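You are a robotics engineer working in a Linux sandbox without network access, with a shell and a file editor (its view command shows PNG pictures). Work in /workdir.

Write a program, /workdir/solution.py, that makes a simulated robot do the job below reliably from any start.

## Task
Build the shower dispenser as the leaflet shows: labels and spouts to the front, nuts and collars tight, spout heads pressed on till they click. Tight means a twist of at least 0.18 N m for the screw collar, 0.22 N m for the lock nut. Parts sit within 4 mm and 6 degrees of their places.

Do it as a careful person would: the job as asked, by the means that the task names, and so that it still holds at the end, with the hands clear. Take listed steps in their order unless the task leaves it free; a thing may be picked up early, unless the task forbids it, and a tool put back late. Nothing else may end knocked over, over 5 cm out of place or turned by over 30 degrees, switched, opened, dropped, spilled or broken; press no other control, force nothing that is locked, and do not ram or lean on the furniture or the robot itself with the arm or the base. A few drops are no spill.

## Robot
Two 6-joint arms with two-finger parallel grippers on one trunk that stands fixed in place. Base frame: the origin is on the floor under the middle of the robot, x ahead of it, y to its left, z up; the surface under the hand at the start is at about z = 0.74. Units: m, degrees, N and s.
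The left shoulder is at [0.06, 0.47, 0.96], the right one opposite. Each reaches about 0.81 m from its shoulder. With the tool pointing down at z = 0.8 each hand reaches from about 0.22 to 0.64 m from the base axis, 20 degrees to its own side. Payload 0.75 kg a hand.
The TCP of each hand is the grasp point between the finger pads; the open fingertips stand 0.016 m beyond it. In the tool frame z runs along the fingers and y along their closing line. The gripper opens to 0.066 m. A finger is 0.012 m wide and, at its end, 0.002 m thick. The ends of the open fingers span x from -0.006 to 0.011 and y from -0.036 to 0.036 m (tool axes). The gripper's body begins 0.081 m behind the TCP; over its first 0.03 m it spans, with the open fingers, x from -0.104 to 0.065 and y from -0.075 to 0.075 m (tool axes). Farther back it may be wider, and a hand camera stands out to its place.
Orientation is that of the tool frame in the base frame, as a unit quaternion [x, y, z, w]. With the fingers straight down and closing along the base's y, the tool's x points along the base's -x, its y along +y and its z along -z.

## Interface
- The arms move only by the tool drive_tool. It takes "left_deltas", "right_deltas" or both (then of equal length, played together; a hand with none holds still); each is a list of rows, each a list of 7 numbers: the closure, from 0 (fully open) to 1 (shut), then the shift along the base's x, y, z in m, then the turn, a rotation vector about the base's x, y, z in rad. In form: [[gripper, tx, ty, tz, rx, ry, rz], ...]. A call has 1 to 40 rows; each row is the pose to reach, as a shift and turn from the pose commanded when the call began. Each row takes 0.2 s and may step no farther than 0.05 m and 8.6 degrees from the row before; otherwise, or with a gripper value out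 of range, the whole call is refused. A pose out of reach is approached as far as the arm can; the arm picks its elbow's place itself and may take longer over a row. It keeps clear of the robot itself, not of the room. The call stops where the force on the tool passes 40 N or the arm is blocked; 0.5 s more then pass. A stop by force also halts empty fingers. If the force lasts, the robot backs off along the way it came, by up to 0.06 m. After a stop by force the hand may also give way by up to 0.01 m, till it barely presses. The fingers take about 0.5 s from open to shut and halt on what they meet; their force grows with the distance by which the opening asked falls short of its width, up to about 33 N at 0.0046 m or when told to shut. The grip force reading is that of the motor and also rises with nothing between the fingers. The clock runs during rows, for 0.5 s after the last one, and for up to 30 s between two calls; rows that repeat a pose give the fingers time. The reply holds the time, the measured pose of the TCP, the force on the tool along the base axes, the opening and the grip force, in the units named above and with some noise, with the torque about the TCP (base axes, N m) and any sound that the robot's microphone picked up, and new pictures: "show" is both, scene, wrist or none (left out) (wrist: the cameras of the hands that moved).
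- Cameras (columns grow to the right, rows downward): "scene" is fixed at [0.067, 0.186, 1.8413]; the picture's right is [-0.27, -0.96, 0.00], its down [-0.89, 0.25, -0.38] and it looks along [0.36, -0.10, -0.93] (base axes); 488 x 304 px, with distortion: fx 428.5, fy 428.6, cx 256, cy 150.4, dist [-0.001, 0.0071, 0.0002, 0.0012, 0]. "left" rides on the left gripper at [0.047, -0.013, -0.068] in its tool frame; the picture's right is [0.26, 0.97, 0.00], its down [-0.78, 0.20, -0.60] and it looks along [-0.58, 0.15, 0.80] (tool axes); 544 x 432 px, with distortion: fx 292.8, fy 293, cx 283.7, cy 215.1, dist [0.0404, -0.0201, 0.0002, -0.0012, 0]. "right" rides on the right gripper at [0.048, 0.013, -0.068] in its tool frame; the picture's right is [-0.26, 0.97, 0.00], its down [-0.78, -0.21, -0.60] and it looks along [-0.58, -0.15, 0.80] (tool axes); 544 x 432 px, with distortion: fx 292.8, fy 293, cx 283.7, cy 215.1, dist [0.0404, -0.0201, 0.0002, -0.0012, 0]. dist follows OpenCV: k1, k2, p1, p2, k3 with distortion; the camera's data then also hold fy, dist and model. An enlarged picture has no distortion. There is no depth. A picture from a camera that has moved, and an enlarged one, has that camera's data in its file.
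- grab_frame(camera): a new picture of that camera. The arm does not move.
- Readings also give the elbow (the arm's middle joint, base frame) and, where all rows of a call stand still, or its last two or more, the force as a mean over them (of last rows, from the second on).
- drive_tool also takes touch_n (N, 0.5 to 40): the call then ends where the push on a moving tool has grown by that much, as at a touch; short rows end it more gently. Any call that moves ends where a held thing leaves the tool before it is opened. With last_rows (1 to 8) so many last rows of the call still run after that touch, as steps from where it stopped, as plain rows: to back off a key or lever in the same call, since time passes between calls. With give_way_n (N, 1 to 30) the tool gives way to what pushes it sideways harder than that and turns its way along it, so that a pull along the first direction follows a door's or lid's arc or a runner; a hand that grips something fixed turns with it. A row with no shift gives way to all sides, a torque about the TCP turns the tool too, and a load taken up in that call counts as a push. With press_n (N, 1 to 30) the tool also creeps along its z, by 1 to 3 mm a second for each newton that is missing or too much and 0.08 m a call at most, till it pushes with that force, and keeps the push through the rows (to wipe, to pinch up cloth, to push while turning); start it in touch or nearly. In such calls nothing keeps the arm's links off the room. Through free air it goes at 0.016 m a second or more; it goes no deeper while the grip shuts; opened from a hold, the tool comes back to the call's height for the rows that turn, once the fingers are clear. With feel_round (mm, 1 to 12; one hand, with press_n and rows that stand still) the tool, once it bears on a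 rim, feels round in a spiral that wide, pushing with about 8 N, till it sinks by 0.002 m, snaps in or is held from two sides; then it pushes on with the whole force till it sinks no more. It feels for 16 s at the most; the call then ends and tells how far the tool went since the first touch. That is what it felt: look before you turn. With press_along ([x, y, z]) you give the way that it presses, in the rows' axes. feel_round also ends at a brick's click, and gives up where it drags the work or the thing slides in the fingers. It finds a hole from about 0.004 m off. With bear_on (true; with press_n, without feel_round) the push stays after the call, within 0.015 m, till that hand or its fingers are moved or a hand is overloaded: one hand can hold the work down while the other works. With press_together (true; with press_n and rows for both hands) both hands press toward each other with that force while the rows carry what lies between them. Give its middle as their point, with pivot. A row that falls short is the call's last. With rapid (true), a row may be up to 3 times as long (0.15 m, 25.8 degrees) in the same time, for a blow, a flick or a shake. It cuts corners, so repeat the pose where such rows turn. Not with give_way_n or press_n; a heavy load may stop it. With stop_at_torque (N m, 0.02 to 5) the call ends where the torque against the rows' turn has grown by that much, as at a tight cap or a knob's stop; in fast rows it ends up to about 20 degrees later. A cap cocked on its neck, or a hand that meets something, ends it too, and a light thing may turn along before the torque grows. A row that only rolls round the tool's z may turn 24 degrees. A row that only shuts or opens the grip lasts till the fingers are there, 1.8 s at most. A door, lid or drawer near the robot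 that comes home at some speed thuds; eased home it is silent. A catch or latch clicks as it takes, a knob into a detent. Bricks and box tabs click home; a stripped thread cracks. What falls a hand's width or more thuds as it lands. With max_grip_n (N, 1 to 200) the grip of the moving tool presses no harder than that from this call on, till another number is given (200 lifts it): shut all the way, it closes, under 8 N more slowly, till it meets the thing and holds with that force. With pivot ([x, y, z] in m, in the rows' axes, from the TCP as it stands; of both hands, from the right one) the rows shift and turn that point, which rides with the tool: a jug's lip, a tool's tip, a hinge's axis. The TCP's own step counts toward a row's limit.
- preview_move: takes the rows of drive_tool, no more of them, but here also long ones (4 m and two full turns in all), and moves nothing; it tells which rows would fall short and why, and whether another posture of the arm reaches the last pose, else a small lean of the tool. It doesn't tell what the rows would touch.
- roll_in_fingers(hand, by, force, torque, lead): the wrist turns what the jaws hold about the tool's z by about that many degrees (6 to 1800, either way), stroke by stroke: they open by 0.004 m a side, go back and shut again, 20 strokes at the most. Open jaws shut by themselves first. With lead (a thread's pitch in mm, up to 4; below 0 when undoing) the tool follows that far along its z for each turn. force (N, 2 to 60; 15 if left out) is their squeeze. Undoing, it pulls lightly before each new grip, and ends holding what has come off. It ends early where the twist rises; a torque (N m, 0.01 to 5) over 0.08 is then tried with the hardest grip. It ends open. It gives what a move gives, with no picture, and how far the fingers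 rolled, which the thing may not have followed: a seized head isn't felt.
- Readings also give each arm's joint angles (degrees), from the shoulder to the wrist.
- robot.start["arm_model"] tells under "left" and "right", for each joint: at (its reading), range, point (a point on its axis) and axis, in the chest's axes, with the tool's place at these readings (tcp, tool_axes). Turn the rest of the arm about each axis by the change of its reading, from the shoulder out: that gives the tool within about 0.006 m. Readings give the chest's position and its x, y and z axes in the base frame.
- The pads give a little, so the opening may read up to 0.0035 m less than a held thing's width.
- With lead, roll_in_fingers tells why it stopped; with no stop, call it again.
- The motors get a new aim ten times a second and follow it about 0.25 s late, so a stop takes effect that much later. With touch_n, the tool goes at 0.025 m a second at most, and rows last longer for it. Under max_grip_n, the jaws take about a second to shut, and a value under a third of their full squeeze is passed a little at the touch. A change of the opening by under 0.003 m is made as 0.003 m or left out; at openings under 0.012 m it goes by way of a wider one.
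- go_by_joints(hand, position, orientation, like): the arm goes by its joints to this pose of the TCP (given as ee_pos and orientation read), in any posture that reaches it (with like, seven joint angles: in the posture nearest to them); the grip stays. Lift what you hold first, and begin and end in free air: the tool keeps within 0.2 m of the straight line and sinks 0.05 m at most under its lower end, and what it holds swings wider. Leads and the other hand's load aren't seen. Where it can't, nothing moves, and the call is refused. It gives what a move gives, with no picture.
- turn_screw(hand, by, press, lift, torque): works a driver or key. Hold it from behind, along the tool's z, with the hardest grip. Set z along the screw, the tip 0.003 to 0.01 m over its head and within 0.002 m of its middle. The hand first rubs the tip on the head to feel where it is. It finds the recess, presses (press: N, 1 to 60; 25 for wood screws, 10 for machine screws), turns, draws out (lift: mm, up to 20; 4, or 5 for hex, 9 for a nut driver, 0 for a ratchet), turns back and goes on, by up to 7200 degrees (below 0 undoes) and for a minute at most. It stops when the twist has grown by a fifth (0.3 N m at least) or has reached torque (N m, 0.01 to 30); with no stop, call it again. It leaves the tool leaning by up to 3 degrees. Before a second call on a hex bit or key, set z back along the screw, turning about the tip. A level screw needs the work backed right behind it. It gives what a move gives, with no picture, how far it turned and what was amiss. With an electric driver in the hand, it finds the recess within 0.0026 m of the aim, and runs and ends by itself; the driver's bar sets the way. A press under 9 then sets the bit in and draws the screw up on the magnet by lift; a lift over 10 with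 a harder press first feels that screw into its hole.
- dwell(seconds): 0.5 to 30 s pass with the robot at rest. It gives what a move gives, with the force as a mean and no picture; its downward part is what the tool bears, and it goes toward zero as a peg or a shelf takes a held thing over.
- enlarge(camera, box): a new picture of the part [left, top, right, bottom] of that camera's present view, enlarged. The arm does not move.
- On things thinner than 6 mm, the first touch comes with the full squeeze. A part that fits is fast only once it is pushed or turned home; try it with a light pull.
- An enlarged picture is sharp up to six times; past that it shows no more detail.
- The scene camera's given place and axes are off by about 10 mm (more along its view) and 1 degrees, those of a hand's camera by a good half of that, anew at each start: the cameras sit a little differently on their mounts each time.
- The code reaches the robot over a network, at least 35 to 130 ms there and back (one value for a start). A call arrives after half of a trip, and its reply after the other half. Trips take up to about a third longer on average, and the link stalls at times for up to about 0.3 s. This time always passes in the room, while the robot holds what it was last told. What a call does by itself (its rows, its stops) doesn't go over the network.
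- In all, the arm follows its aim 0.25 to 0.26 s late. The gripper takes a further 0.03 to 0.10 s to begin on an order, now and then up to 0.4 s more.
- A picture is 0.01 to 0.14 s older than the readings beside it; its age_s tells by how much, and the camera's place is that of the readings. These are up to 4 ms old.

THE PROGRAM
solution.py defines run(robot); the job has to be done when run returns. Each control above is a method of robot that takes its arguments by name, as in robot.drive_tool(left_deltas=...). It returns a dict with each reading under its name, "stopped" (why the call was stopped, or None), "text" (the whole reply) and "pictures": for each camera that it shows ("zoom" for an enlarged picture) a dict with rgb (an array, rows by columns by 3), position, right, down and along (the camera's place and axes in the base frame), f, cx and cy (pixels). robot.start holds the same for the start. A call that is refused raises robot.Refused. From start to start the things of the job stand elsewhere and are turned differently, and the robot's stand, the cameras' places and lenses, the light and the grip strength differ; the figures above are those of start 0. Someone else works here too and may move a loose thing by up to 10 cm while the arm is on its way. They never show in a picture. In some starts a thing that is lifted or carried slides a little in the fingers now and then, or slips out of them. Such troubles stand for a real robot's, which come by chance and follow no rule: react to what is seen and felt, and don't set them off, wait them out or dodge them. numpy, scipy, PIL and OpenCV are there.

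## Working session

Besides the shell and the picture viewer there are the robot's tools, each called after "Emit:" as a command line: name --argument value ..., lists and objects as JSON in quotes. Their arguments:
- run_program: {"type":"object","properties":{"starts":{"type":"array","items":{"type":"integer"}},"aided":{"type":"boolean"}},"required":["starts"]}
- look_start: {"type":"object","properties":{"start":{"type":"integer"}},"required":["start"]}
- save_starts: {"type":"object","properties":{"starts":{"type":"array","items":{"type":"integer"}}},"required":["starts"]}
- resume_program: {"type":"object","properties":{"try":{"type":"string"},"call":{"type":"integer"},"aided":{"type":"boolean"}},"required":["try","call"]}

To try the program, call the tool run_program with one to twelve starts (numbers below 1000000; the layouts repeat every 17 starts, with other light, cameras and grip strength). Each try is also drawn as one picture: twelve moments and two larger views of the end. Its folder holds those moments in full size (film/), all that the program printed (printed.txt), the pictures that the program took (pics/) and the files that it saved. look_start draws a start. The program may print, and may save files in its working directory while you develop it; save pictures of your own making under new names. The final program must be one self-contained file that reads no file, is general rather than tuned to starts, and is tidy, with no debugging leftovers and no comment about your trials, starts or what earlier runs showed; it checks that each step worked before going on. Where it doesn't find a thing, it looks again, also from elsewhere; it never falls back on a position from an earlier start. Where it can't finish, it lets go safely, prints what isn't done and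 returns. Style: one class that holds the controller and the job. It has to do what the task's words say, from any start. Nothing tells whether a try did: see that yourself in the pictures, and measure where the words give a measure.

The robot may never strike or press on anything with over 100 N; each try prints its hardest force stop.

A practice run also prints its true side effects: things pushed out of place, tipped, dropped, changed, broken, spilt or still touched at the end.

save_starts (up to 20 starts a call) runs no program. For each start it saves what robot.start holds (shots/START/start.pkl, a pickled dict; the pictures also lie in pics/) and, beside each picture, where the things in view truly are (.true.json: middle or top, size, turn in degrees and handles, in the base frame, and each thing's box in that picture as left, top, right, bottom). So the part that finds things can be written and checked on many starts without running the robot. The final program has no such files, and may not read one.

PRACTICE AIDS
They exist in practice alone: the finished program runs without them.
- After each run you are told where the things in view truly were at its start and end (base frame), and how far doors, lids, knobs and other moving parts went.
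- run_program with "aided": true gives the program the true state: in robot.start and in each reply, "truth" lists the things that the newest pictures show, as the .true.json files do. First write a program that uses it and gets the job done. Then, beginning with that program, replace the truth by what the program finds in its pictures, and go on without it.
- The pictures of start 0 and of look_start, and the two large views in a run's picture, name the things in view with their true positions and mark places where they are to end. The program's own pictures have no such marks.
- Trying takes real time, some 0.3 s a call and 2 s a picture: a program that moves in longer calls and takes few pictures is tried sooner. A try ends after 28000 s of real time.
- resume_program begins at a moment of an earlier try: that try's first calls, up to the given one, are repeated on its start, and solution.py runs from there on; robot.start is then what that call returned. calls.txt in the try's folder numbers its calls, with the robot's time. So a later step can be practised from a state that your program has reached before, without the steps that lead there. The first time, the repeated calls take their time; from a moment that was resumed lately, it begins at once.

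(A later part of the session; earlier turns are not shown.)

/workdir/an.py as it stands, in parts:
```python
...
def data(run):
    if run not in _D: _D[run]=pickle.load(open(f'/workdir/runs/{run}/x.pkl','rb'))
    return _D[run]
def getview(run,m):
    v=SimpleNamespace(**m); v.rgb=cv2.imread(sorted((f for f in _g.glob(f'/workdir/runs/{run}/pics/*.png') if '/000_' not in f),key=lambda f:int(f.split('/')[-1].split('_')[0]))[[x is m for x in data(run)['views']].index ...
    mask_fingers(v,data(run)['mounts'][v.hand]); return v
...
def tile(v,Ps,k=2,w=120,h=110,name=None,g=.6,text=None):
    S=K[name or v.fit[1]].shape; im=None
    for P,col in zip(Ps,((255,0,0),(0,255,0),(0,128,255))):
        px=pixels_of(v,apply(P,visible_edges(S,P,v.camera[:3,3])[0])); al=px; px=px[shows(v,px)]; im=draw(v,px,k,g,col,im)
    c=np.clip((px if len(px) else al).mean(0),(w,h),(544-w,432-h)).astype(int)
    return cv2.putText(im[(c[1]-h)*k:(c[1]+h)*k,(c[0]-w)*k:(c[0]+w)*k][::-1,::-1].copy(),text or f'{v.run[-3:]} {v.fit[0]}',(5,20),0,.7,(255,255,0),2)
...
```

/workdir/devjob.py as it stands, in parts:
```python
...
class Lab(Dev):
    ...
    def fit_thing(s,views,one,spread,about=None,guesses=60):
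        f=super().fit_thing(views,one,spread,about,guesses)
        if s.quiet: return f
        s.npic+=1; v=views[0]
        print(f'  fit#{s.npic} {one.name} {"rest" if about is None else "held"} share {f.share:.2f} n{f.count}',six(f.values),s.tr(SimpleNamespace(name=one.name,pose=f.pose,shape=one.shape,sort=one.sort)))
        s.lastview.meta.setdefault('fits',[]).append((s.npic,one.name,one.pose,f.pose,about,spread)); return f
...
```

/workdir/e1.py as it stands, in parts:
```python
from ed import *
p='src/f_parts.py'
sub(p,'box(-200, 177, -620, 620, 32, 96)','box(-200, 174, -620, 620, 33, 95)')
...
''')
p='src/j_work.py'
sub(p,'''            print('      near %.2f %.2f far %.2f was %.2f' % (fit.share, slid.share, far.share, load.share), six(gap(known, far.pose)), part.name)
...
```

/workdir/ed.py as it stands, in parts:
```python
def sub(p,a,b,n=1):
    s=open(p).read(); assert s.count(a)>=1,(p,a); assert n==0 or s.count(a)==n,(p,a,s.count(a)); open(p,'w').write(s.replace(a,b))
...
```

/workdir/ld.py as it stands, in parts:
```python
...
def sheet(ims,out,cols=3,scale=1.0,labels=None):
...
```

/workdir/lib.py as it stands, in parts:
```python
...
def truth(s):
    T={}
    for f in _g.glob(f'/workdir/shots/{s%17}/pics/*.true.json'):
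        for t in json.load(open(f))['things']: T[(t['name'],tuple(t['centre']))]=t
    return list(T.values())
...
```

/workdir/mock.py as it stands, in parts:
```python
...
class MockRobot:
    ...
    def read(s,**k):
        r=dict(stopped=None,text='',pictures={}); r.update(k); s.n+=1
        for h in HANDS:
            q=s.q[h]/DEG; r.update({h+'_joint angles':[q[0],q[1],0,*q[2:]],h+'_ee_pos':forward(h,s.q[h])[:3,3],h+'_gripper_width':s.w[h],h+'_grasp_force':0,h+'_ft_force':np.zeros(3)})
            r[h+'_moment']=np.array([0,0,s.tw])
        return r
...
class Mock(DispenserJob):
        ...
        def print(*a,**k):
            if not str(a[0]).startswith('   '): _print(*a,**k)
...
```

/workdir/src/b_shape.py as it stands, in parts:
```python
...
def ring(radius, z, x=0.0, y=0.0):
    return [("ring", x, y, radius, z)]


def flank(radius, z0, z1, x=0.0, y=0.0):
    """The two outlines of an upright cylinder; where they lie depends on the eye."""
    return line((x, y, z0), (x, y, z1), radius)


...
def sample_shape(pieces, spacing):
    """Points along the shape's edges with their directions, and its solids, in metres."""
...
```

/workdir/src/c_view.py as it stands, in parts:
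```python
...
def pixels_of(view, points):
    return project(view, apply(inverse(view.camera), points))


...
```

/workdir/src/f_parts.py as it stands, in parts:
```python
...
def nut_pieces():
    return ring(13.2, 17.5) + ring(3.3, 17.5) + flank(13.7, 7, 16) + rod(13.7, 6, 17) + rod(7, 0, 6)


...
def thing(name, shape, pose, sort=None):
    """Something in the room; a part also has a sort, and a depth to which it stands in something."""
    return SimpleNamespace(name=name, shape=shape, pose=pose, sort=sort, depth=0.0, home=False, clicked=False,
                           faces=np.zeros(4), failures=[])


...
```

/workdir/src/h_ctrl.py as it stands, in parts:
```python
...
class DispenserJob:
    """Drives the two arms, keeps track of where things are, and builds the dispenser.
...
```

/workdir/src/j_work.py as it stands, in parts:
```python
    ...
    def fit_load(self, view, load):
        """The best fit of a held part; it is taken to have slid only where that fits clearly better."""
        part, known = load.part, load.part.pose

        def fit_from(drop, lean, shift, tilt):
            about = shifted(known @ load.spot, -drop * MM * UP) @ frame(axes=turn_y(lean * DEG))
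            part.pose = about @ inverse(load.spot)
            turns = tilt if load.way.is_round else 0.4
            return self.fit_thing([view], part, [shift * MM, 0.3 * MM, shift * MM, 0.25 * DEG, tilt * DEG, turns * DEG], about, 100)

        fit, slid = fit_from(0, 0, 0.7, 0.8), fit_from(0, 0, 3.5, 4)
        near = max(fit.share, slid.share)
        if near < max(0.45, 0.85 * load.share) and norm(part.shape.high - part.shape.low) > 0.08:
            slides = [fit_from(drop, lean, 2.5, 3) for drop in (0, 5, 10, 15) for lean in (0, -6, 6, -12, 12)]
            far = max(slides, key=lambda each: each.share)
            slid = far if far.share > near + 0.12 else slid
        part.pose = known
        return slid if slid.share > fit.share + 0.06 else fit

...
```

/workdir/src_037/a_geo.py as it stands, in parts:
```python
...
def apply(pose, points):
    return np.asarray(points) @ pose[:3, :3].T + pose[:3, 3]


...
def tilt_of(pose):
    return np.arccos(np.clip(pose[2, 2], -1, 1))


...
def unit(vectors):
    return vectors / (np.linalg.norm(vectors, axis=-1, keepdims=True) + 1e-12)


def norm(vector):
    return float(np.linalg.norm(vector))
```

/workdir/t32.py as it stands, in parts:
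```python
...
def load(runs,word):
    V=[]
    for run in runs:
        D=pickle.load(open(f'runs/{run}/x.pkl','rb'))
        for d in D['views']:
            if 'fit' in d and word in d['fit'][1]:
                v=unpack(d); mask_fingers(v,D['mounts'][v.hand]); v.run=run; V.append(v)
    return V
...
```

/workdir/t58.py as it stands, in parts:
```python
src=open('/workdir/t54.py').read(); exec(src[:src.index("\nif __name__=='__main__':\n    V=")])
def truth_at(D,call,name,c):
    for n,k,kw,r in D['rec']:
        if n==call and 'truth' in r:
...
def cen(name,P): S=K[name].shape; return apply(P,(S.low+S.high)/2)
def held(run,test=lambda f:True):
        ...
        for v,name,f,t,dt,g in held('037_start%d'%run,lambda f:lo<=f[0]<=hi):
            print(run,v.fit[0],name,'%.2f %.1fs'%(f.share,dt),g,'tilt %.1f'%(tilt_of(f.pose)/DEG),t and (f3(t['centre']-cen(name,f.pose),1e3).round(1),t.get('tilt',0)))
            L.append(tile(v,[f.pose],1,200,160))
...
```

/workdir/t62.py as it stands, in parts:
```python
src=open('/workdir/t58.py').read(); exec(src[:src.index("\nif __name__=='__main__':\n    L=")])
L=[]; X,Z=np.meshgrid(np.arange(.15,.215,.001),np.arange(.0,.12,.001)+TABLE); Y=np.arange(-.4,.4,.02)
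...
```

```bash
cd /workdir && sed -n 370,445p runs/032_start100/log.txt | grep -v "glide" | sed -e 's/  */ /g' | cut -c1-150 | head -60; echo ......; sed -n 80,110p runs/032_start103/log.txt | sed -e 's/  */ /g' | cut -c1-150
```

```text
 fingers {'left': (0, 0.0258, 32.8)}
 fit#97 lock nut held share 0.26 n50 [ 0.21 0.31 0.26 -0.01 0.03 0. ]
 fit#98 lock nut held share 0.55 n48 [-1.77 0.49 3.43 -0.02 3.3 0.12]
 fit#99 lock nut held share 0.68 n48 [-0.43 0.27 0.33 0. -0.43 0. ]
 fit#100 lock nut held share 0.73 n48 [-0.94 0.21 1.07 -0. -0.06 -0. ]
 STOPPED stopped in row 5 (left hand): it sank and bears again, or is held from two sides; the commanded pose is now the measured one
 FEEL 445 ['the left tool went since the first touch: [0.0, -0.0021, -0.0024]', 'stopped in row 5 (left hand): it sank and bears again, or is held fro
Starting over: the lock nut slipped out.
 fingers {'left': (35, 0.0351, 0.0)}
 cand lock nut ['0.14/0.42', '0.00/0.33', '0.00/0.26', '0.00/0.09', '0.00/0.10', '0.00/0.07'] [483.03 165.47 871.63] -8 0
== MARK c13 453 real 926 cpu 134 sim 854
CARRY lock nut l g27 lean10 az60>345 c2.7 span 150 to [ 0. 132. 116.3]
 fingers {'left': (43, 0.0431, 0.0)}
 fit#101 lock nut rest share 0.17 n81 [ -0.17 -10.15 -0.21 0.01 0. 0. ]
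Starting over: the lock nut is not where it was.
 fingers {'left': (35, 0.0351, 0.2)}
 cand lock nut ['0.00/0.21', '0.00/0.21', '0.00/0.26', '0.00/0.18', '0.00/0.24', '0.00/0.25'] [481.24 100.75 871.79] -7 0
 cand lock nut ['0.08/0.62', '0.00/0.28', '0.00/0.26', '0.00/0.18', '0.00/0.24', '0.00/0.25'] [488.83 160.19 871.59] -7 0
 cand lock nut ['0.08/0.62', '0.00/0.28', '0.00/0.18', '0.00/0.19', '0.00/0.20', '0.00/0.20'] [488.83 160.19 871.59] -7 0
 cand lock nut ['0.06/0.39', '0.00/0.25', '0.00/0.31', '0.00/0.29', '0.00/0.19', '0.00/0.20'] [475.44 154.69 871.36] -8 0
 cand lock nut ['0.05/0.36', '0.00/0.25', '0.00/0.31', '0.00/0.29', '0.00/0.17', '0.00/0.21'] [479.27 156.29 871.01] -8 0
 cand lock nut ['0.10/0.40', '0.01/0.41', '0.00/0.25', '0.00/0.24', '0.00/0.18', '0.00/0.12'] [478.89 158.08 871.02] -7 0
== MARK c14 475 real 971 cpu 140 sim 911
CARRY lock nut l g27 lean-12 az60>315 c2.8 span 150 to [ 0. 132. 116.3]
 fingers {'left': (43, 0.0431, 0.1)}
 fit#102 lock nut rest share 0.21 n81 [ 8.67 0.39 0.1 -0. 0.01 0. ]
Starting over: the lock nut is not where it was.
 fingers {'left': (35, 0.0351, 0.1)}
 cand lock nut ['0.17/0.40', '0.04/0.54', '0.00/0.24', '0.00/0.15', '0.00/0.21', '0.00/0.18'] [488.89 157.54 870.45] -8 0
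== MARK c15 485 real 989 cpu 143 sim 940
CARRY lock nut l g27 lean20 az60>15 c3.0 span 150 to [ 0. 132. 116.3]
 fingers {'left': (43, 0.0431, 0.0)}
 fit#103 lock nut rest share 0.38 n81 [-3.14 -4.64 -0.29 -0.01 0.01 0. ]
 fit#104 lock nut rest share 0.38 n81 [-0.59 -1.47 -0.35 0. -0. 0. ]
 fingers {'left': (0, 0.0239, 33.0)}
 fit#105 lock nut held share 0.29 n46 [-0.42 0. -0.59 -0. 0.08 0. ]
 fit#106 lock nut held share 0.50 n46 [ 0.05 0.05 -1.84 -0. 2.59 0.01]
 fit#107 lock nut held share 0.57 n46 [ 0.08 0.11 -0.02 -0.03 0.27 0. ]
 fit#108 lock nut held share 0.60 n46 [ 0.52 0.11 -0.04 -0.01 2.48 0.05]
 FEEL 500 ['the left tool went since the first touch: [0.0121, -0.0011, -0.0092]']
 fingers {'left': (35, 0.0356, 1.4)}
 fingers {'left': (0, 0.0099, 0.1)}
Starting over: the fingers missed the lock nut.
 HEARD thud
 fingers {'left': (35, 0.0351, 0.1)}
 cand lock nut ['0.26/0.58', '0.03/0.41', '0.00/0.21', '0.00/0.27', '0.00/0.16', '0.00/0.12'] [601.58 135.58 740.21] -7 0
== MARK c16 514 real 1061 cpu 161 sim 1004
CARRY lock nut r g27 lean-12 az90>300 c8.3 span 0.0434 to [-159.03 6.85 0. ]
 fingers {'right': (43, 0.0437, 0.1)}
......
CARRY drip grid r g4 lean0 az90>90 c1.0 span to [-80.1 0. 10. ]
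 fit#17 drip grid rest share 0.83 n185 [-0.66 0.24 -0.19 -0.01 -0.03 -0.18]
 fingers {'right': (20, 0.02, 0.1)}
 fit#18 drip grid rest share 0.66 n127 [ 0.3 -0.52 0.4 0.05 -0.05 0.15]
 168 glide z60.5 miss [2.18 0.19 2.35] rot [-0.13 -0.21 -0.32] push 1.2 
 fit#19 drip grid rest share 0.63 n137 [ 0.23 0.35 0.48 0.05 -0.07 -0.02]
 170 glide z32.9 miss [-0.28 0.56 1.33] rot [-0.42 -0.01 0.03] push 1.0 
 fingers {'right': (0, 0.005, 32.9)}
 172 glide z35.8 miss [-1.05 -2.23 -1.27] rot [-0.86 0.14 -0.03] push -6.3 
 fit#20 drip grid held share 0.60 n54 [-0.21 0.07 -0.01 -0.03 0.03 -0.16]
 fit#21 drip grid held share 0.62 n55 [-0.34 0.07 0.19 -0.02 -0.43 -0.13]
 STOPPED stopped in row 2 (right hand): the held thing left the tool; the commanded pose is now the measured one
Starting over: the right arm was stopped on its way.
 fingers {'right': (14, 0.0141, 0.0)}
 176 glide z89.5 miss [-1.3 -1.21 -3.84] rot [-0.19 0.4 -0.04] push -7.2 
 177 glide z125.6 miss [-1.21 -1.95 -1.76] rot [-0.2 0.05 0.12] push -6.7 
 cand drip grid ['0.19/0.51', '0.15/0.46', '0.00/0.28', '0.00/0.12', '0.00/0.11', '0.00/0.30'] [ 396.79 -113.84 777.23] -1 0
== MARK c03 183 real 458 cpu 71 sim 362
CARRY drip grid r g4 lean10 az90>90 c1.1 span to [-80.1 0. 10. ]
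 fit#22 drip grid rest share 0.62 n186 [-3. 3.71 0.01 0. -0.01 0.07]
 fingers {'right': (20, 0.02, 0.1)}
 fit#23 drip grid rest share 0.59 n132 [-4.11 2.74 0.38 0.04 -0. 0.17]
 189 glide z87.2 miss [ 2.26 -1.88 2.83] rot [-0.03 0.1 -0.34] push 0.2 
 fit#24 drip grid rest share 0.46 n146 [-1.53 -0.35 0.02 -0.06 -0.05 -0.07]
 191 glide z59.6 miss [1.92 0.71 0.46] rot [-0.12 -0.05 -0.03] push 0.5 
 192 glide z59.6 miss [-0.05 0.24 -0.98] rot [-0.03 0.16 -0.01] push 0.5 
 fingers {'right': (0, 0.0, 25.6)}
Starting over: the fingers missed the drip grid.
 fingers {'right': (14, 0.0141, 0.0)}
 195 glide z88.5 miss [-0.31 -1.64 -0.32] rot [-0.33 0.11 0.24] push -7.4 
 196 glide z127.6 miss [-1.29 -0.75 -1.38] rot [-0.23 0.16 0.21] push -6.6 
```

```bash
cd /workdir && ls runs/032_start103 | grep -v "^fit" | xargs | cut -c1-600; sed -n 110,150p runs/032_start103/log.txt | grep -v -E "glide|fingers" | sed -e 's/  */ /g' | cut -c1-150; sed -n 170,184p runs/032_start103/calls.txt | cut -c1-200; ls runs/032_start103/pics | grep png | sed -n 100,125p | xargs
```

```text
c00_113.ck c01_137.ck c02_161.ck c03_183.ck c04_202.ck c05_219.ck c06_237.ck c07_255.ck calls.txt film film.png log.txt pics printed.txt solution.py x.pkl
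 cand drip grid ['0.00/0.33', '0.00/0.26', '0.00/0.31', '0.00/0.08', '0.00/0.22', '0.00/0.11'] [ 401.97 -117.99 777.67] -6 0
 cand drip grid ['0.16/0.42', '0.11/0.38', '0.00/0.28', '0.00/0.11', '0.00/0.10', '0.00/0.10'] [ 396.08 -125.23 776.26] 0 0
== MARK c04 202 real 482 cpu 76 sim 393
CARRY drip grid r g4 lean-12 az270>270 c1.2 span to [-80.1 0. 10. ]
 fit#25 drip grid rest share 0.50 n154 [-1.03 -2.54 -0.69 -0.02 0.03 -0.48]
 fit#26 drip grid rest share 0.53 n161 [ 0.46 0.75 0.27 0.02 -0.04 0.05]
 fit#27 drip grid rest share 0.49 n165 [ 2. -2.33 0.65 0.01 -0.06 0.07]
 cand drip grid ['0.19/0.45', '0.00/0.34', '0.00/0.25', '0.00/0.24', '0.00/0.11', '0.00/0.12'] [ 398.42 -121.31 775.55] 0 0
== MARK c05 219 real 502 cpu 80 sim 416
CARRY drip grid r g4 lean20 az90>90 c1.6 span to [-80.1 0. 10. ]
 fit#28 drip grid rest share 0.57 n256 [ 2.66 -0.49 -0.09 0.01 0.06 -0.7 ]
 fit#29 drip grid rest share 0.50 n125 [-4.02 5.22 0.75 -0.02 -0.02 0.02]
 fit#30 drip grid rest share 0.41 n150 [-1.07 1.11 0.93 -0.03 -0.07 0.18]
 cand drip grid ['0.22/0.53', '0.00/0.33', '0.00/0.33', '0.00/0.13', '0.00/0.11', '0.00/0.23'] [ 397.1 -119.18 776.44] 0 0
== MARK c06 237 real 523 cpu 83 sim 444
CARRY drip grid r g4 lean-25 az270>270 c1.8 span to [-80.1 0. 10. ]
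 fit#31 drip grid rest share 0.54 n206 [-4.74 -2.84 0.26 0.01 -0.01 -0.03]
 fit#32 drip grid rest share 0.48 n168 [ 3.18 -1.83 -0.2 0.01 -0.04 -0.01]
 fit#33 drip grid rest share 0.48 n162 [ 2.01 -2.41 0.04 -0. -0.07 0.04]
170 334.4 s drive_tool
171 335.5 s drive_tool
172 337.1 s drive_tool
173 337.1 s grab_frame
174 338.9 s drive_tool
175 340.3 s drive_tool
176 341.8 s drive_tool
177 343.2 s drive_tool
178 347.5 s drive_tool
179 352.8 s drive_tool
180 352.8 s grab_frame
181 359.0 s drive_tool
182 362.4 s drive_tool
183 362.5 s grab_frame
184 366.7 s drive_tool
290_right.png 293_right.png 295_right.png 298_right.png 300_right.png 308_right.png 310_right.png
```

```bash
cd /workdir && python - <<'E'
exec(open('/workdir/devjob.py').read())
import glob
F=sorted(glob.glob('runs/032_start103/pics/*.png'),key=lambda f:int(f.split('/')[-1].split('_')[0]))
for i,f in enumerate(F[80:100]): print(i+80,f.split('/')[-1],end='; ')
D=pickle.load(open('runs/032_start103/x.pkl','rb')); print(len(F),len(D['views']))
idx=[i for i,m in enumerate(D['views']) if m['call'] in (163,169,173,180,183,187)]
print(idx,[D['views'][i]['call'] for i in idx])
sheet([gam(cv2.imread(F[i-len(D['views'])])[...,::-1]) for i in idx],'v/a.png',3,.8)
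E
```

```text
80 218_right.png; 81 222_right.png; 82 224_right.png; 83 232_right.png; 84 234_right.png; 85 237_right.png; 86 239_right.png; 87 242_right.png; 88 244_right.png; 89 252_right.png; 90 255_right.png; 91 257_right.png; 92 260_right.png; 93 262_right.png; 94 272_right.png; 95 274_right.png; 96 276_right.png; 97 279_right.png; 98 281_right.png; 99 290_right.png; 106 103
[73, 74, 75, 76] [169, 173, 180, 183]
```

View /workdir/v/a.png

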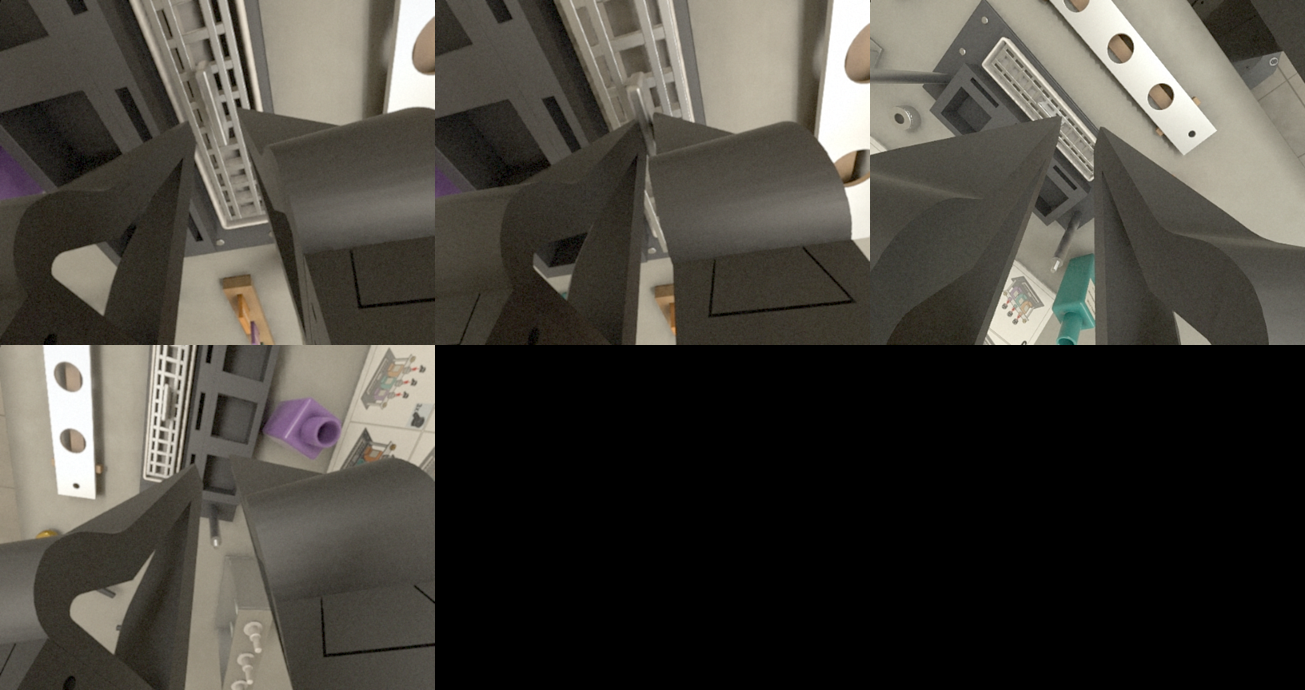

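```bash
cd /workdir && python - <<'E'
exec(open('/workdir/an.py').read().split("if __name__")[0])
run='037_start111'; D=data(run); B=D['base']; L=[]
best=[]
for m in D['views']:
    if m['call']<300: continue
    eye=m['camera'][:3,3]; P=apply(B,np.array([-42,0,45])*MM); d=unit(eye-P)
    v=SimpleNamespace(**m); px=pixels_of(v,apply(B,np.array([[-42,y,45] for y in (-72,0,72)])*MM))
    if ((px>20)&(px<(524,330))).all(): best.append((-d@B[:3,0]/norm(eye-P),m['call'],m))
best.sort(key=lambda b:-b[0])
for s,c,m in best[:3]:
    v=getview(run,m); L.append(gam(v.rgb)[::-1,::-1]); print(c,s)
sheet(L,'v/a.png',3,.85)
E
ls runs/042_start111/film
```

```text
873 4.187177732934442
372 1.887487260215701
374 1.4764076482497943
00_0s.png
01_56s.png
02_126s.png
03_200s.png
04_356s.png
05_546s.png
06_858s.png
07_1116s.png
08_1386s.png
09_1627s.png
10_2023s.png
11_2484s.png
```

View /workdir/v/a.png

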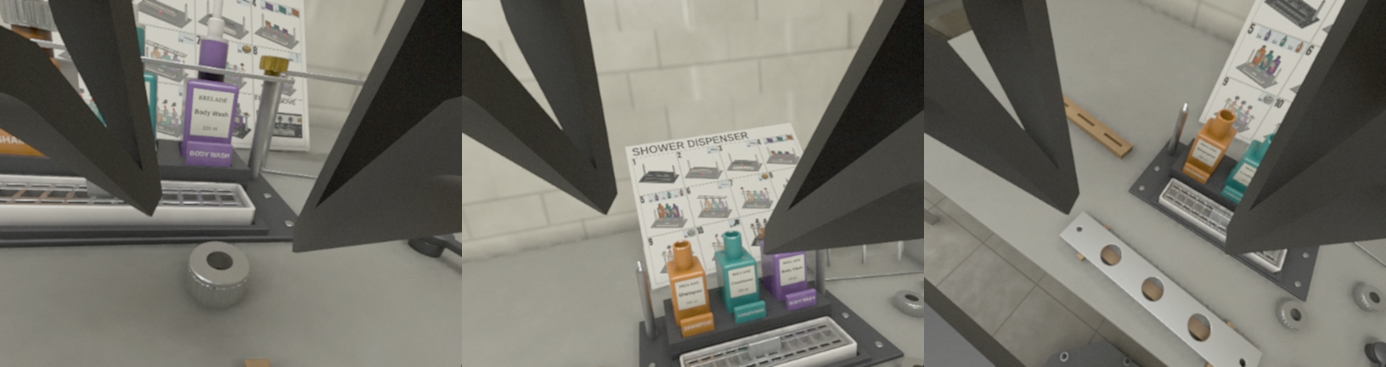

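View /workdir/runs/042_start111/film.png

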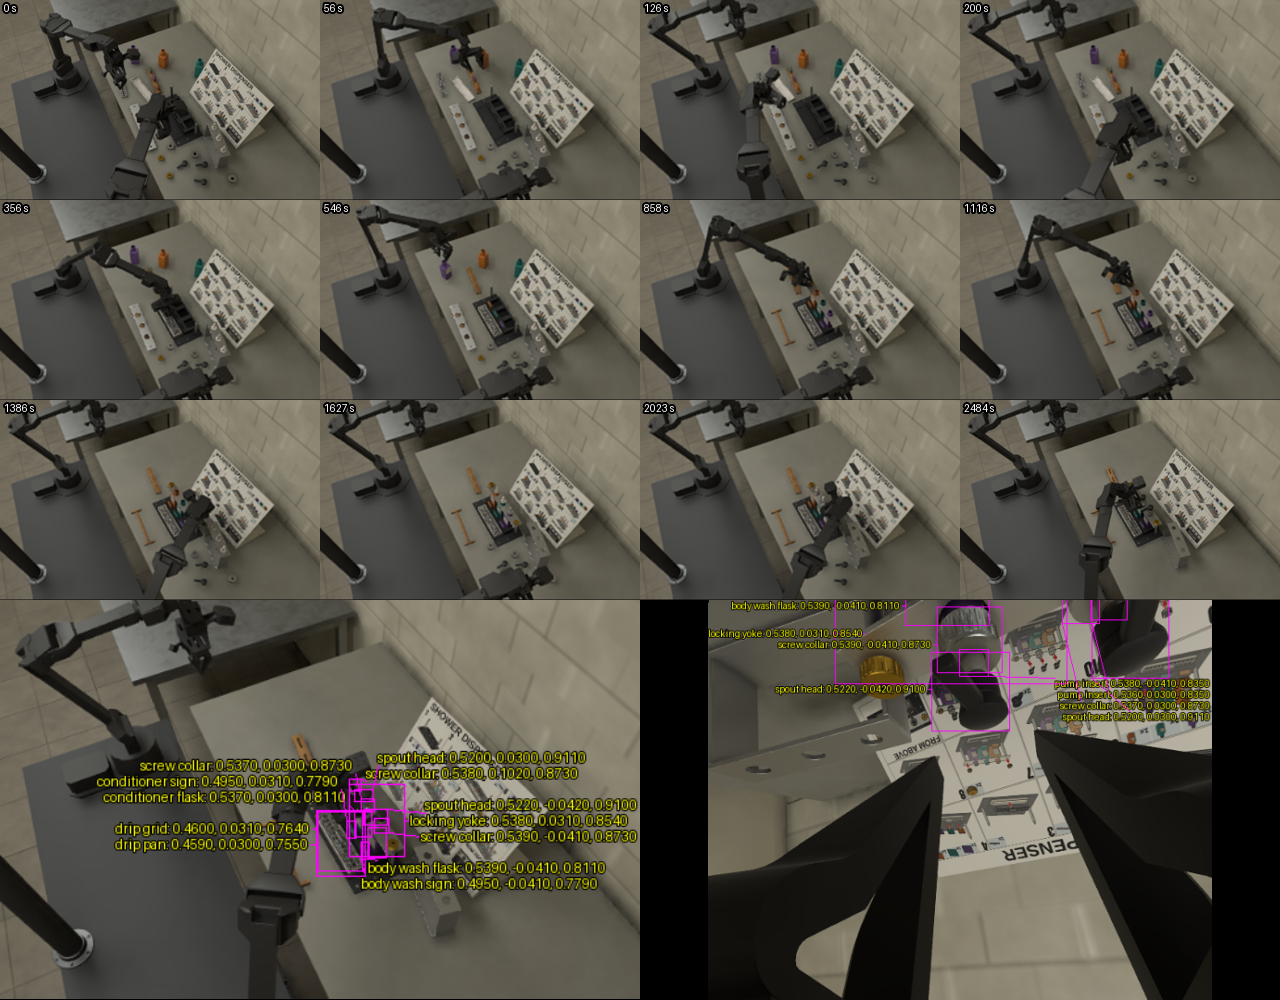

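```bash
cd /workdir && python - <<'E'
exec(open('/workdir/an.py').read().split("if __name__")[0])
run='040_start115'; D=data(run); B=D['base']; L=[]
best=[]
for m in D['views']:
    eye=m['camera'][:3,3]; P=apply(B,np.array([-42,72,45])*MM); d=unit(eye-P)
    v=SimpleNamespace(**m); px=pixels_of(v,P[None])
    if ((px>20)&(px<(524,230))).all(): best.append((-d@B[:3,0]/norm(eye-P),m['call'],m,px[0]))
best.sort(key=lambda b:-b[0])
for s,c,m,px in best[:4]:
    v=getview(run,m); c=np.clip(px,(60,50),(484,382)).astype(int); L.append(cv2.resize(gam(v.rgb)[c[1]-50:c[1]+50,c[0]-60:c[0]+60][::-1,::-1],None,fx=3,fy=3,interpolation=cv2.INTER_CUBIC))
sheet(L,'v/a.png',4,.85)
E
```

```text
(no output)
```

View /workdir/v/a.png

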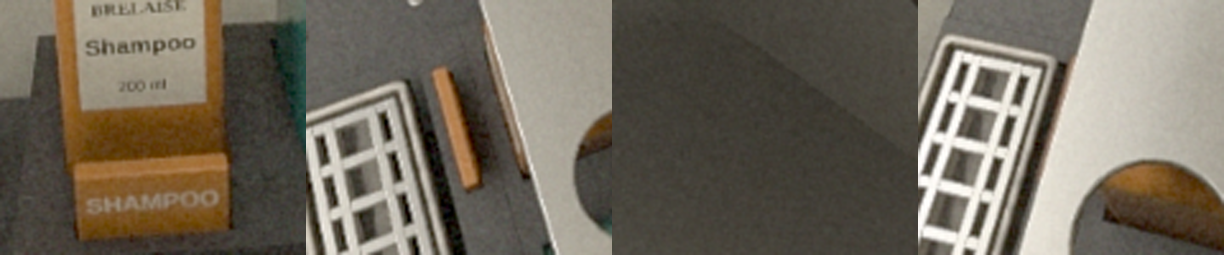

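```bash
cd /workdir && python - <<'E'
exec(open('/workdir/devjob.py').read())
for k in ('sign','pan','grid','yoke'):
    print(k,[[round(t['yaw']) for t in truth(s) if t['name'].endswith(k)] for s in range(17)])
print([t for t in truth(0) if 'pan' in t['name'] or 'sign' in t['name']][:2])
import json
print(json.load(open(_g.glob('shots/0/pics/*scene.true.json')[0])).keys())
E
```

```text
sign [[-92, -92, -92], [-90, -90, -90], [-86, -86, -86], [-86, -86, -86], [-92, -92, -92], [-82, -82, -82], [-83, -83, -83], [-78, -78, -78], [-84], [-97, -97, -97], [-87, -87, -87], [-88, -88, -88], [-88, -88, -88], [-88, -88, -88], [-104, -104, -104], [-79, -79, -79], [-100, -100, -100]]
pan [[-92], [-99], [-93], [-90], [-90], [-95], [-93], [-89], [-81], [-82], [-79], [99], [-89], [-88], [86], [-97], [-85]]
grid [[-77], [-98], [-91], [-86], [-82], [-89], [-85], [-89], [-93], [-101], [-87], [-90], [-88], [-96], [-96], [-86], [-91]]
yoke [[-93], [-88], [-85], [-93], [-98], [-94], [-96], [-105], [-92], [-94], [-93], [-82], [-90], [-85], [-88], [-85], [-100]]
[{'name': 'shampoo sign', 'centre': [0.489, 0.234, 0.761], 'size': [0.041, 0.005, 0.034], 'yaw': -92.0, 'tilt': 0, 'foot_top_z': [0.744, 0.778], 'box': [318, 190, 352, 211]}, {'name': 'conditioner sign', 'centre': [0.495, 0.374, 0.761], 'size': [0.041, 0.005, 0.034], 'yaw': -92.0, 'tilt': 0, 'foot_top_z': [0.744, 0.778]}]
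dict_keys(['time_s', 'things'])
```

```bash
cd /workdir && python - <<'E'
exec(open('ed.py').read())
sub('src/f_parts.py','''    return ring(13.2, 17.5) + ring(3.3, 17.5) + flank(13.7, 7, 16) + rod(13.7, 6, 17) + rod(7, 0, 6)''',
'''    pieces = ring(13.2, 17.5) + ring(3.3, 17.5) + flank(13.7, 7, 16) + ring(13.4, 6) + rod(13.7, 6, 17)
    return pieces + flank(7, 0.5, 5.5) + ring(7, 0) + rod(7, 0, 6)''')
sub('src/j_work.py','''        if near < max(0.45, 0.85 * load.share) and norm(part.shape.high - part.shape.low) > 0.08:
            slides = [fit_from(drop, lean, 2.5, 3) for drop in (0, 5, 10, 15) for lean in (0, -6, 6, -12, 12)]
            far = max(slides, key=lambda each: each.share)
''','''        if near < max(0.45, 0.85 * load.share):
            is_big = norm(part.shape.high - part.shape.low) > 0.08
            drops, leans = ((0, 5, 10, 15), range(-12, 13, 6)) if is_big else ((0, 3), range(-36, 37, 9))
            far = max((fit_from(drop, lean, 2.5, 3) for drop in drops for lean in leans), key=lambda each: each.share)
''')
E
cat > t67.py <<'E'
src=open('/workdir/t58.py').read(); exec(src[:src.index("\nif __name__=='__main__':\n    L=")])
L=[];R={}
for run in sys.argv[1].split(','):
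    for v,name,f,t,dt,g in held(run.replace('_','_start'),lambda f:any(k in f[1] for k in sys.argv[2].split(','))):
        odd=norm(g[:3])>3 or abs(g[4])>4
        R.setdefault(name.split()[-1],[]).append((f.share,dt>.15,odd))
        if odd or f.share<.4 or len(sys.argv)>3:
            print(run,v.fit[0],name,'%.2f %.1fs'%(f.share,dt),g,'tilt %.1f'%(tilt_of(f.pose)/DEG),t and (f3(t['centre']-cen(name,f.pose),1e3).round(1),t.get('tilt',0))); L.append(tile(v,[f.pose],2,80,64))
    _D.clear()
for k,A in R.items(): A=np.array(A,float); print(k,len(A),np.percentile(A[:,0],[5,25,50]).round(2),A[:,1:].sum(0))
sheet(L[:24],'v/a.png',6,.68)
E
python t67.py 041_113,040_115,037_108,037_109,037_110,037_111,037_112,037_114,037_116 nut all
```

```text
041_113 92 lock nut 0.53 0.0s [ 3.4   0.11 -1.27 -0.    0.2   0.  ] tilt 0.3 None
041_113 93 lock nut 0.71 0.2s [ 3.05  0.01 -3.13 -0.03 25.22  0.15] tilt 25.3 None
040_115 97 lock nut 0.79 0.0s [-0.9  -0.    1.14  0.01  2.   -0.05] tilt 2.0 None
040_115 98 lock nut 0.74 0.0s [-0.01  0.05  0.07  0.01  0.33 -0.03] tilt 0.0 None
040_115 102 lock nut 0.68 0.0s [-1.54 -0.26  0.56 -0.01  1.83  0.03] tilt 1.6 None
040_115 103 lock nut 0.79 0.0s [-0.84 -0.21  1.21 -0.03  1.85  0.03] tilt 1.9 None
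040_115 109 lock nut 0.91 0.0s [-0.67  0.36  0.81  0.01  0.64 -0.01] tilt 0.9 None
040_115 110 lock nut 0.89 0.0s [-0.83  0.15  0.66  0.02  1.24 -0.01] tilt 1.4 None
037_108 76 lock nut 0.64 0.0s [-0.55  0.2   0.43 -0.   -0.15 -0.  ] tilt 0.9 None
037_108 78 lock nut 0.62 0.0s [-0.36 -0.07  2.11  0.01  1.75 -0.02] tilt 2.0 None
037_108 83 lock nut 0.89 0.0s [-0.   -0.01  0.15  0.    0.3  -0.  ] tilt 0.1 None
037_108 85 lock nut 0.85 0.0s [-0.33 -0.02  0.15  0.    0.41 -0.  ] tilt 1.8 None
037_109 76 lock nut 0.83 0.0s [ 0.35  0.03 -0.36  0.02  0.25 -0.  ] tilt 0.3 (array([-3.9, -1. ,  2. ]), 0)
037_109 78 lock nut 0.83 0.0s [ 0.15  0.01 -0.28  0.05 -0.11  0.  ] tilt 1.2 (array([ 1.4, -1.4, -1.2]), 0)
037_109 83 lock nut 0.73 0.0s [-0.02 -0.21 -0.44  0.01  0.22 -0.  ] tilt 0.3 (array([-1.6, -3.7,  0.8]), 0)
037_109 85 lock nut 0.77 0.0s [-0.52 -0.23  0.53  0.02  1.68 -0.03] tilt 1.3 (array([-0.8, -4.6,  0.4]), 0)
037_109 90 lock nut 0.78 0.0s [ 0.14 -0.04 -0.92  0.02  2.03 -0.09] tilt 1.8 (array([-3.2, -0.4,  1.6]), 0)
037_109 92 lock nut 0.77 0.0s [-0.26  0.03  0.55  0.02  0.41  0.  ] tilt 1.4 (array([-3.8, -3.3,  0.2]), 1)
037_110 89 lock nut 0.83 0.0s [-0.27  0.02  0.29 -0.01  0.15  0.  ] tilt 0.3 None
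037_110 91 lock nut 0.82 0.0s [-0.62  0.05  0.12 -0.02  0.22  0.  ] tilt 1.3 None
037_110 96 lock nut 0.69 0.0s [-1.18  0.15 -0.19 -0.   -0.18 -0.  ] tilt 0.1 None
037_110 98 lock nut 0.69 0.0s [-0.48  0.15  0.56 -0.01 -0.28 -0.  ] tilt 0.3 None
037_111 82 lock nut 0.73 0.0s [-0.74  0.28  0.44 -0.01  0.24  0.  ] tilt 0.3 None
037_111 84 lock nut 0.67 0.0s [ 0.3   0.17  1.94 -0.01  1.42 -0.  ] tilt 1.9 None
037_111 89 lock nut 0.85 0.0s [-1.16 -0.01  0.98 -0.    1.39  0.  ] tilt 1.4 None
037_111 91 lock nut 0.85 0.0s [-1.16 -0.    1.08  0.01  1.28  0.  ] tilt 1.6 None
037_112 87 lock nut 0.74 0.0s [-0.62  0.03  0.42  0.    2.25 -0.01] tilt 2.2 None
037_112 89 lock nut 0.73 0.0s [-0.3   0.05  0.74 -0.    2.04 -0.01] tilt 2.2 None
037_112 94 lock nut 0.82 0.0s [-0.73 -0.09  1.78 -0.02  1.59  0.05] tilt 1.4 None
037_112 96 lock nut 0.79 0.0s [-1.03 -0.08  1.33 -0.03  1.54  0.05] tilt 1.5 None
037_112 101 lock nut 0.72 0.0s [-0.3   0.16  0.85 -0.01 -1.64 -0.04] tilt 1.3 None
037_112 103 lock nut 0.75 0.0s [-0.48  0.15  0.49 -0.02  0.97  0.01] tilt 1.2 None
037_114 69 lock nut 0.79 0.0s [-0.09 -0.24  0.66  0.01 -0.17  0.  ] tilt 0.5 None
037_114 71 lock nut 0.70 0.0s [-0.18 -0.22  0.25  0.03  0.19 -0.  ] tilt 0.7 None
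037_114 76 lock nut 0.83 0.0s [-0.46  0.04  1.49 -0.    1.42  0.01] tilt 2.0 None
037_114 78 lock nut 0.77 0.0s [-0.95  0.03  1.03 -0.01  1.27  0.01] tilt 1.6 None
037_114 83 lock nut 0.73 0.0s [ 0.72 -0.01 -0.17  0.02  0.85 -0.  ] tilt 0.8 None
037_114 85 lock nut 0.75 0.0s [-0.26 -0.04  0.01  0.04 -0.09  0.03] tilt 1.2 None
037_116 103 lock nut 0.71 0.0s [-0.9   0.12  0.93  0.02  2.24 -0.07] tilt 2.0 None
037_116 105 lock nut 0.69 0.0s [-0.33  0.11  0.82  0.02  2.19 -0.07] tilt 2.1 None
037_116 110 lock nut 0.81 0.0s [-0.41  0.04  1.17 -0.01  1.99  0.03] tilt 2.1 None
037_116 112 lock nut 0.78 0.0s [-0.9   0.1   1.   -0.01  1.62  0.03] tilt 1.4 None
037_116 117 lock nut 0.62 0.0s [-0.52  0.21  0.2   0.   -0.   -0.  ] tilt 0.4 None
037_116 119 lock nut 0.80 0.0s [ 0.1   0.42 -0.1  -0.01  0.93  0.68] tilt 0.9 None
nut 44 [0.63 0.71 0.77] [1. 2.]
```

View /workdir/v/a.png

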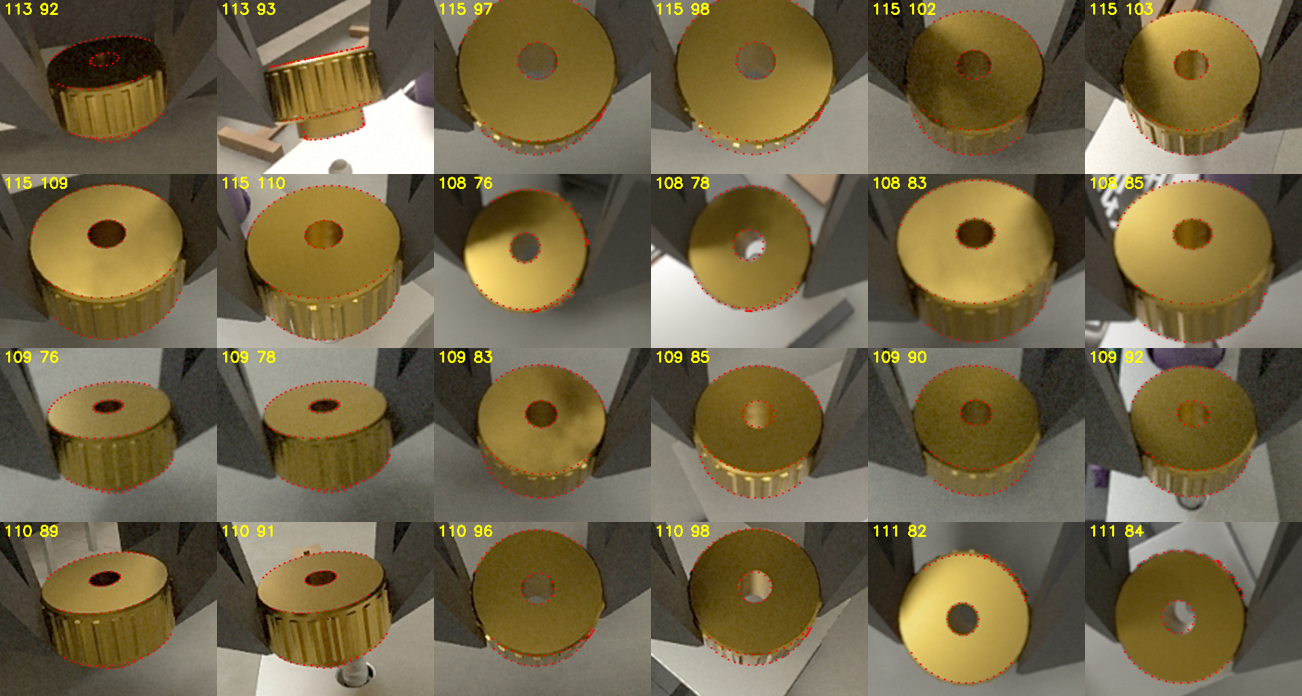

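```bash
cd /workdir && cat > t68.py <<'E'
src=open('/workdir/t58.py').read(); exec(src[:src.index("\nif __name__=='__main__':\n    L=")])
V=[]
for run in '040_115,037_108,037_109,037_110,037_111,037_112,037_114,037_116'.split(','):
    run=run.replace('_','_start'); D=data(run); first=True
    for m in D['views']:
        F=m.get('fits',[])
        if F and 'nut' in F[0][1]:
            if F[0][4] is None: first=True
            elif first: v=getview(run,m); v.fit=F[0]; V.append(v); first=False
    _D.clear()
j=DispenserJob.__new__(DispenserJob); j.things=[]
for rt,rl,zl in [(13.2,None,0)]+[(rt,rl,zl) for rt in (13.2,12.9) for rl in (13.0,13.4,13.7) for zl in (6,6.5,7)]:
    S=sample_shape(ring(rt, 17.5) + ring(3.3, 17.5) + flank(13.7, 7, 16) + (ring(rl, zl) if rl else []) + rod(13.7 if rl is None else rl, max(6,zl), 17)+flank(7, 0.5, 5.5) + ring(7, 0) + rod(7, 0, 6),1.5); A=[]
    for v in V:
        n,name,P0,_,about,_=v.fit; p=thing(name,S,P0)
        f=j.fit_thing([v],p,[3*MM,.3*MM,3*MM,.25*DEG,4*DEG,.1*DEG],about,100); A.append(np.r_[f.share,six(f.values)[[0,2,4]]])
    print(rt,rl,zl,np.mean(A,0).round(2),np.std(A,0).round(2))
E
python t68.py
```

```text
13.2 None 0 [ 0.81 -0.12  0.08  0.55] [0.08 0.51 0.72 0.74]
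13.2 13.0 6 [ 0.71 -1.04  1.11  1.49] [0.07 0.54 0.77 1.38]
13.2 13.0 6.5 [ 0.68 -1.07  1.17  1.03] [0.06 0.75 0.97 1.32]
13.2 13.0 7 [ 0.67 -0.95  1.    0.62] [0.06 0.93 1.18 1.22]
13.2 13.4 6 [ 0.77 -0.47  0.48  1.14] [0.08 0.56 0.7  1.14]
13.2 13.4 6.5 [ 0.73 -0.76  0.75  1.31] [0.07 0.48 0.72 1.29]
13.2 13.4 7 [ 0.7  -0.86  0.9   1.24] [0.06 0.6  0.82 1.35]
13.2 13.7 6 [ 0.79 -0.03 -0.    0.45] [0.07 0.67 0.7  0.8 ]
13.2 13.7 6.5 [ 0.77 -0.33  0.27  0.93] [0.07 0.53 0.7  0.9 ]
13.2 13.7 7 [ 0.74 -0.54  0.52  0.76] [0.06 0.49 0.74 1.24]
12.9 13.0 6 [ 0.73 -1.18  1.73  0.81] [0.08 0.56 0.82 1.23]
12.9 13.0 6.5 [ 0.68 -1.4   1.92  0.83] [0.07 0.58 0.78 1.37]
12.9 13.0 7 [ 0.66 -1.2   1.7  -0.03] [0.07 0.87 1.09 1.61]
12.9 13.4 6 [ 0.78 -0.62  1.12  0.1 ] [0.08 0.58 0.84 0.85]
12.9 13.4 6.5 [ 0.75 -0.9   1.39  0.42] [0.08 0.51 0.79 0.87]
12.9 13.4 7 [ 0.71 -1.03  1.56  0.33] [0.07 0.58 0.83 1.18]
12.9 13.7 6 [ 0.77 -0.19  0.65 -0.81] [0.07 0.68 0.91 0.89]
12.9 13.7 6.5 [ 0.78 -0.48  0.91 -0.38] [0.07 0.53 0.83 1.02]
12.9 13.7 7 [ 0.76 -0.72  1.16 -0.07] [0.07 0.49 0.81 0.9 ]
```

```bash
cd /workdir && sed -i 's/ring(13.4, 6)/ring(13.7, 6)/' src/f_parts.py && python t67.py 042_111,037_108,037_109,037_110,037_111,037_112,037_113,037_114,037_115,037_116 sign,collar,head
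```

```text
042_111 165 spout head 0.38 0.2s [-2.12 -0.06  1.71 -0.03  0.49  0.22] tilt 47.2 (array([ 6.8,  5.8, -3.4]), 3)
042_111 166 spout head 0.40 0.2s [-1.35 -0.2   2.83  0.81  9.85  4.32] tilt 72.5 (array([15.2,  8.3, -8.6]), 4)
042_111 167 spout head 0.35 0.2s [ 3.65 -0.49  2.18  3.85 23.46  9.17] tilt 89.3 (array([ 62.7,   8.1, -10.3]), 3)
042_111 168 spout head 0.48 0.0s [  0.2    0.01   2.31  95.57 526.97 230.79] tilt 116.7 (array([1719. , -174.3, -241.8]), 0)
042_111 169 spout head 0.03 0.1s [      0.21       0.01       2.32 1161864.1  6416778.1  2838959.28] tilt 180.0 (array([22715909.8,   773593.5,  -758828.1]), 0)
042_111 173 spout head 0.59 0.0s [-1.87  0.38 -4.14 -0.   -3.72  0.07] tilt 3.9 (array([0.1, 3. , 4.6]), 0)
042_111 175 spout head 0.52 0.0s [-1.53 -0.01 -1.84 -0.01  5.16  0.14] tilt 4.8 (array([0.5, 4.1, 4.4]), 22)
042_111 179 spout head 0.63 0.0s [-3.1   0.19  2.08 -0.02 -0.7  -1.64] tilt 1.6 (array([ 1.6,  3.5, -1. ]), 0)
042_111 185 spout head 0.39 0.2s [-2.81  0.32  1.54  0.05  2.23 -1.  ] tilt 46.0 (array([ 6.4,  1.6, -5.9]), 1)
042_111 186 spout head 0.43 0.2s [-5.14  0.49  4.92  0.59 -0.1   4.55] tilt 69.4 (array([ 13.5,  -0.1, -12.5]), 2)
042_111 187 spout head 0.27 0.2s [-5.19  0.58  4.95  1.1  -2.08  9.01] tilt 80.9 (array([ 51.4, -16.8, -20.8]), 2)
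042_111 188 spout head 0.38 0.2s [-6.35  0.42  4.47  4.23 18.24 15.2 ] tilt 87.3 (array([ 58.1, -16.6, -21.6]), 2)
042_111 189 spout head 0.43 0.1s [ -6.55   0.44   4.47 101.29 398.42 308.66] tilt 70.1 (array([1465.8, -470. , -248.3]), 2)
037_108 124 screw collar 0.57 0.0s [ 0.07 -0.08  1.26  0.04  6.45  0.18] tilt 7.5 (array([ 1.8, -0.8, -0. ]), 6)
037_108 140 screw collar 0.68 0.0s [-0.1  -0.02  0.72  0.06 10.14 -1.79] tilt 10.8 (array([ 1.4,  0.8, -0.8]), 11)
037_110 161 spout head 0.35 0.2s [ 0.96  0.18  1.21  0.01 -0.3   0.04] tilt 0.5 (array([ 9.9, 11. ,  0.6]), 15)
037_110 163 spout head 0.39 0.2s [ 1.11  0.2  -0.2   0.02  1.97  0.22] tilt 2.3 (array([10.3,  9.9,  1.2]), 16)
037_111 166 spout head 0.62 0.0s [-2.52  0.12  2.06 -0.03  0.98 -1.01] tilt 2.1 (array([-3. ,  5.1,  1.1]), 2)
037_114 35 shampoo sign 0.40 0.1s [ 0.12 -0.03  0.2   0.01 -0.05  0.1 ] tilt 1.5 (array([-3. , -5.6,  0.2]), 1)
head 86 [0.38 0.59 0.69] [13. 13.]
sign 58 [0.45 0.53 0.62] [7. 0.]
collar 57 [0.59 0.67 0.73] [1. 2.]
```

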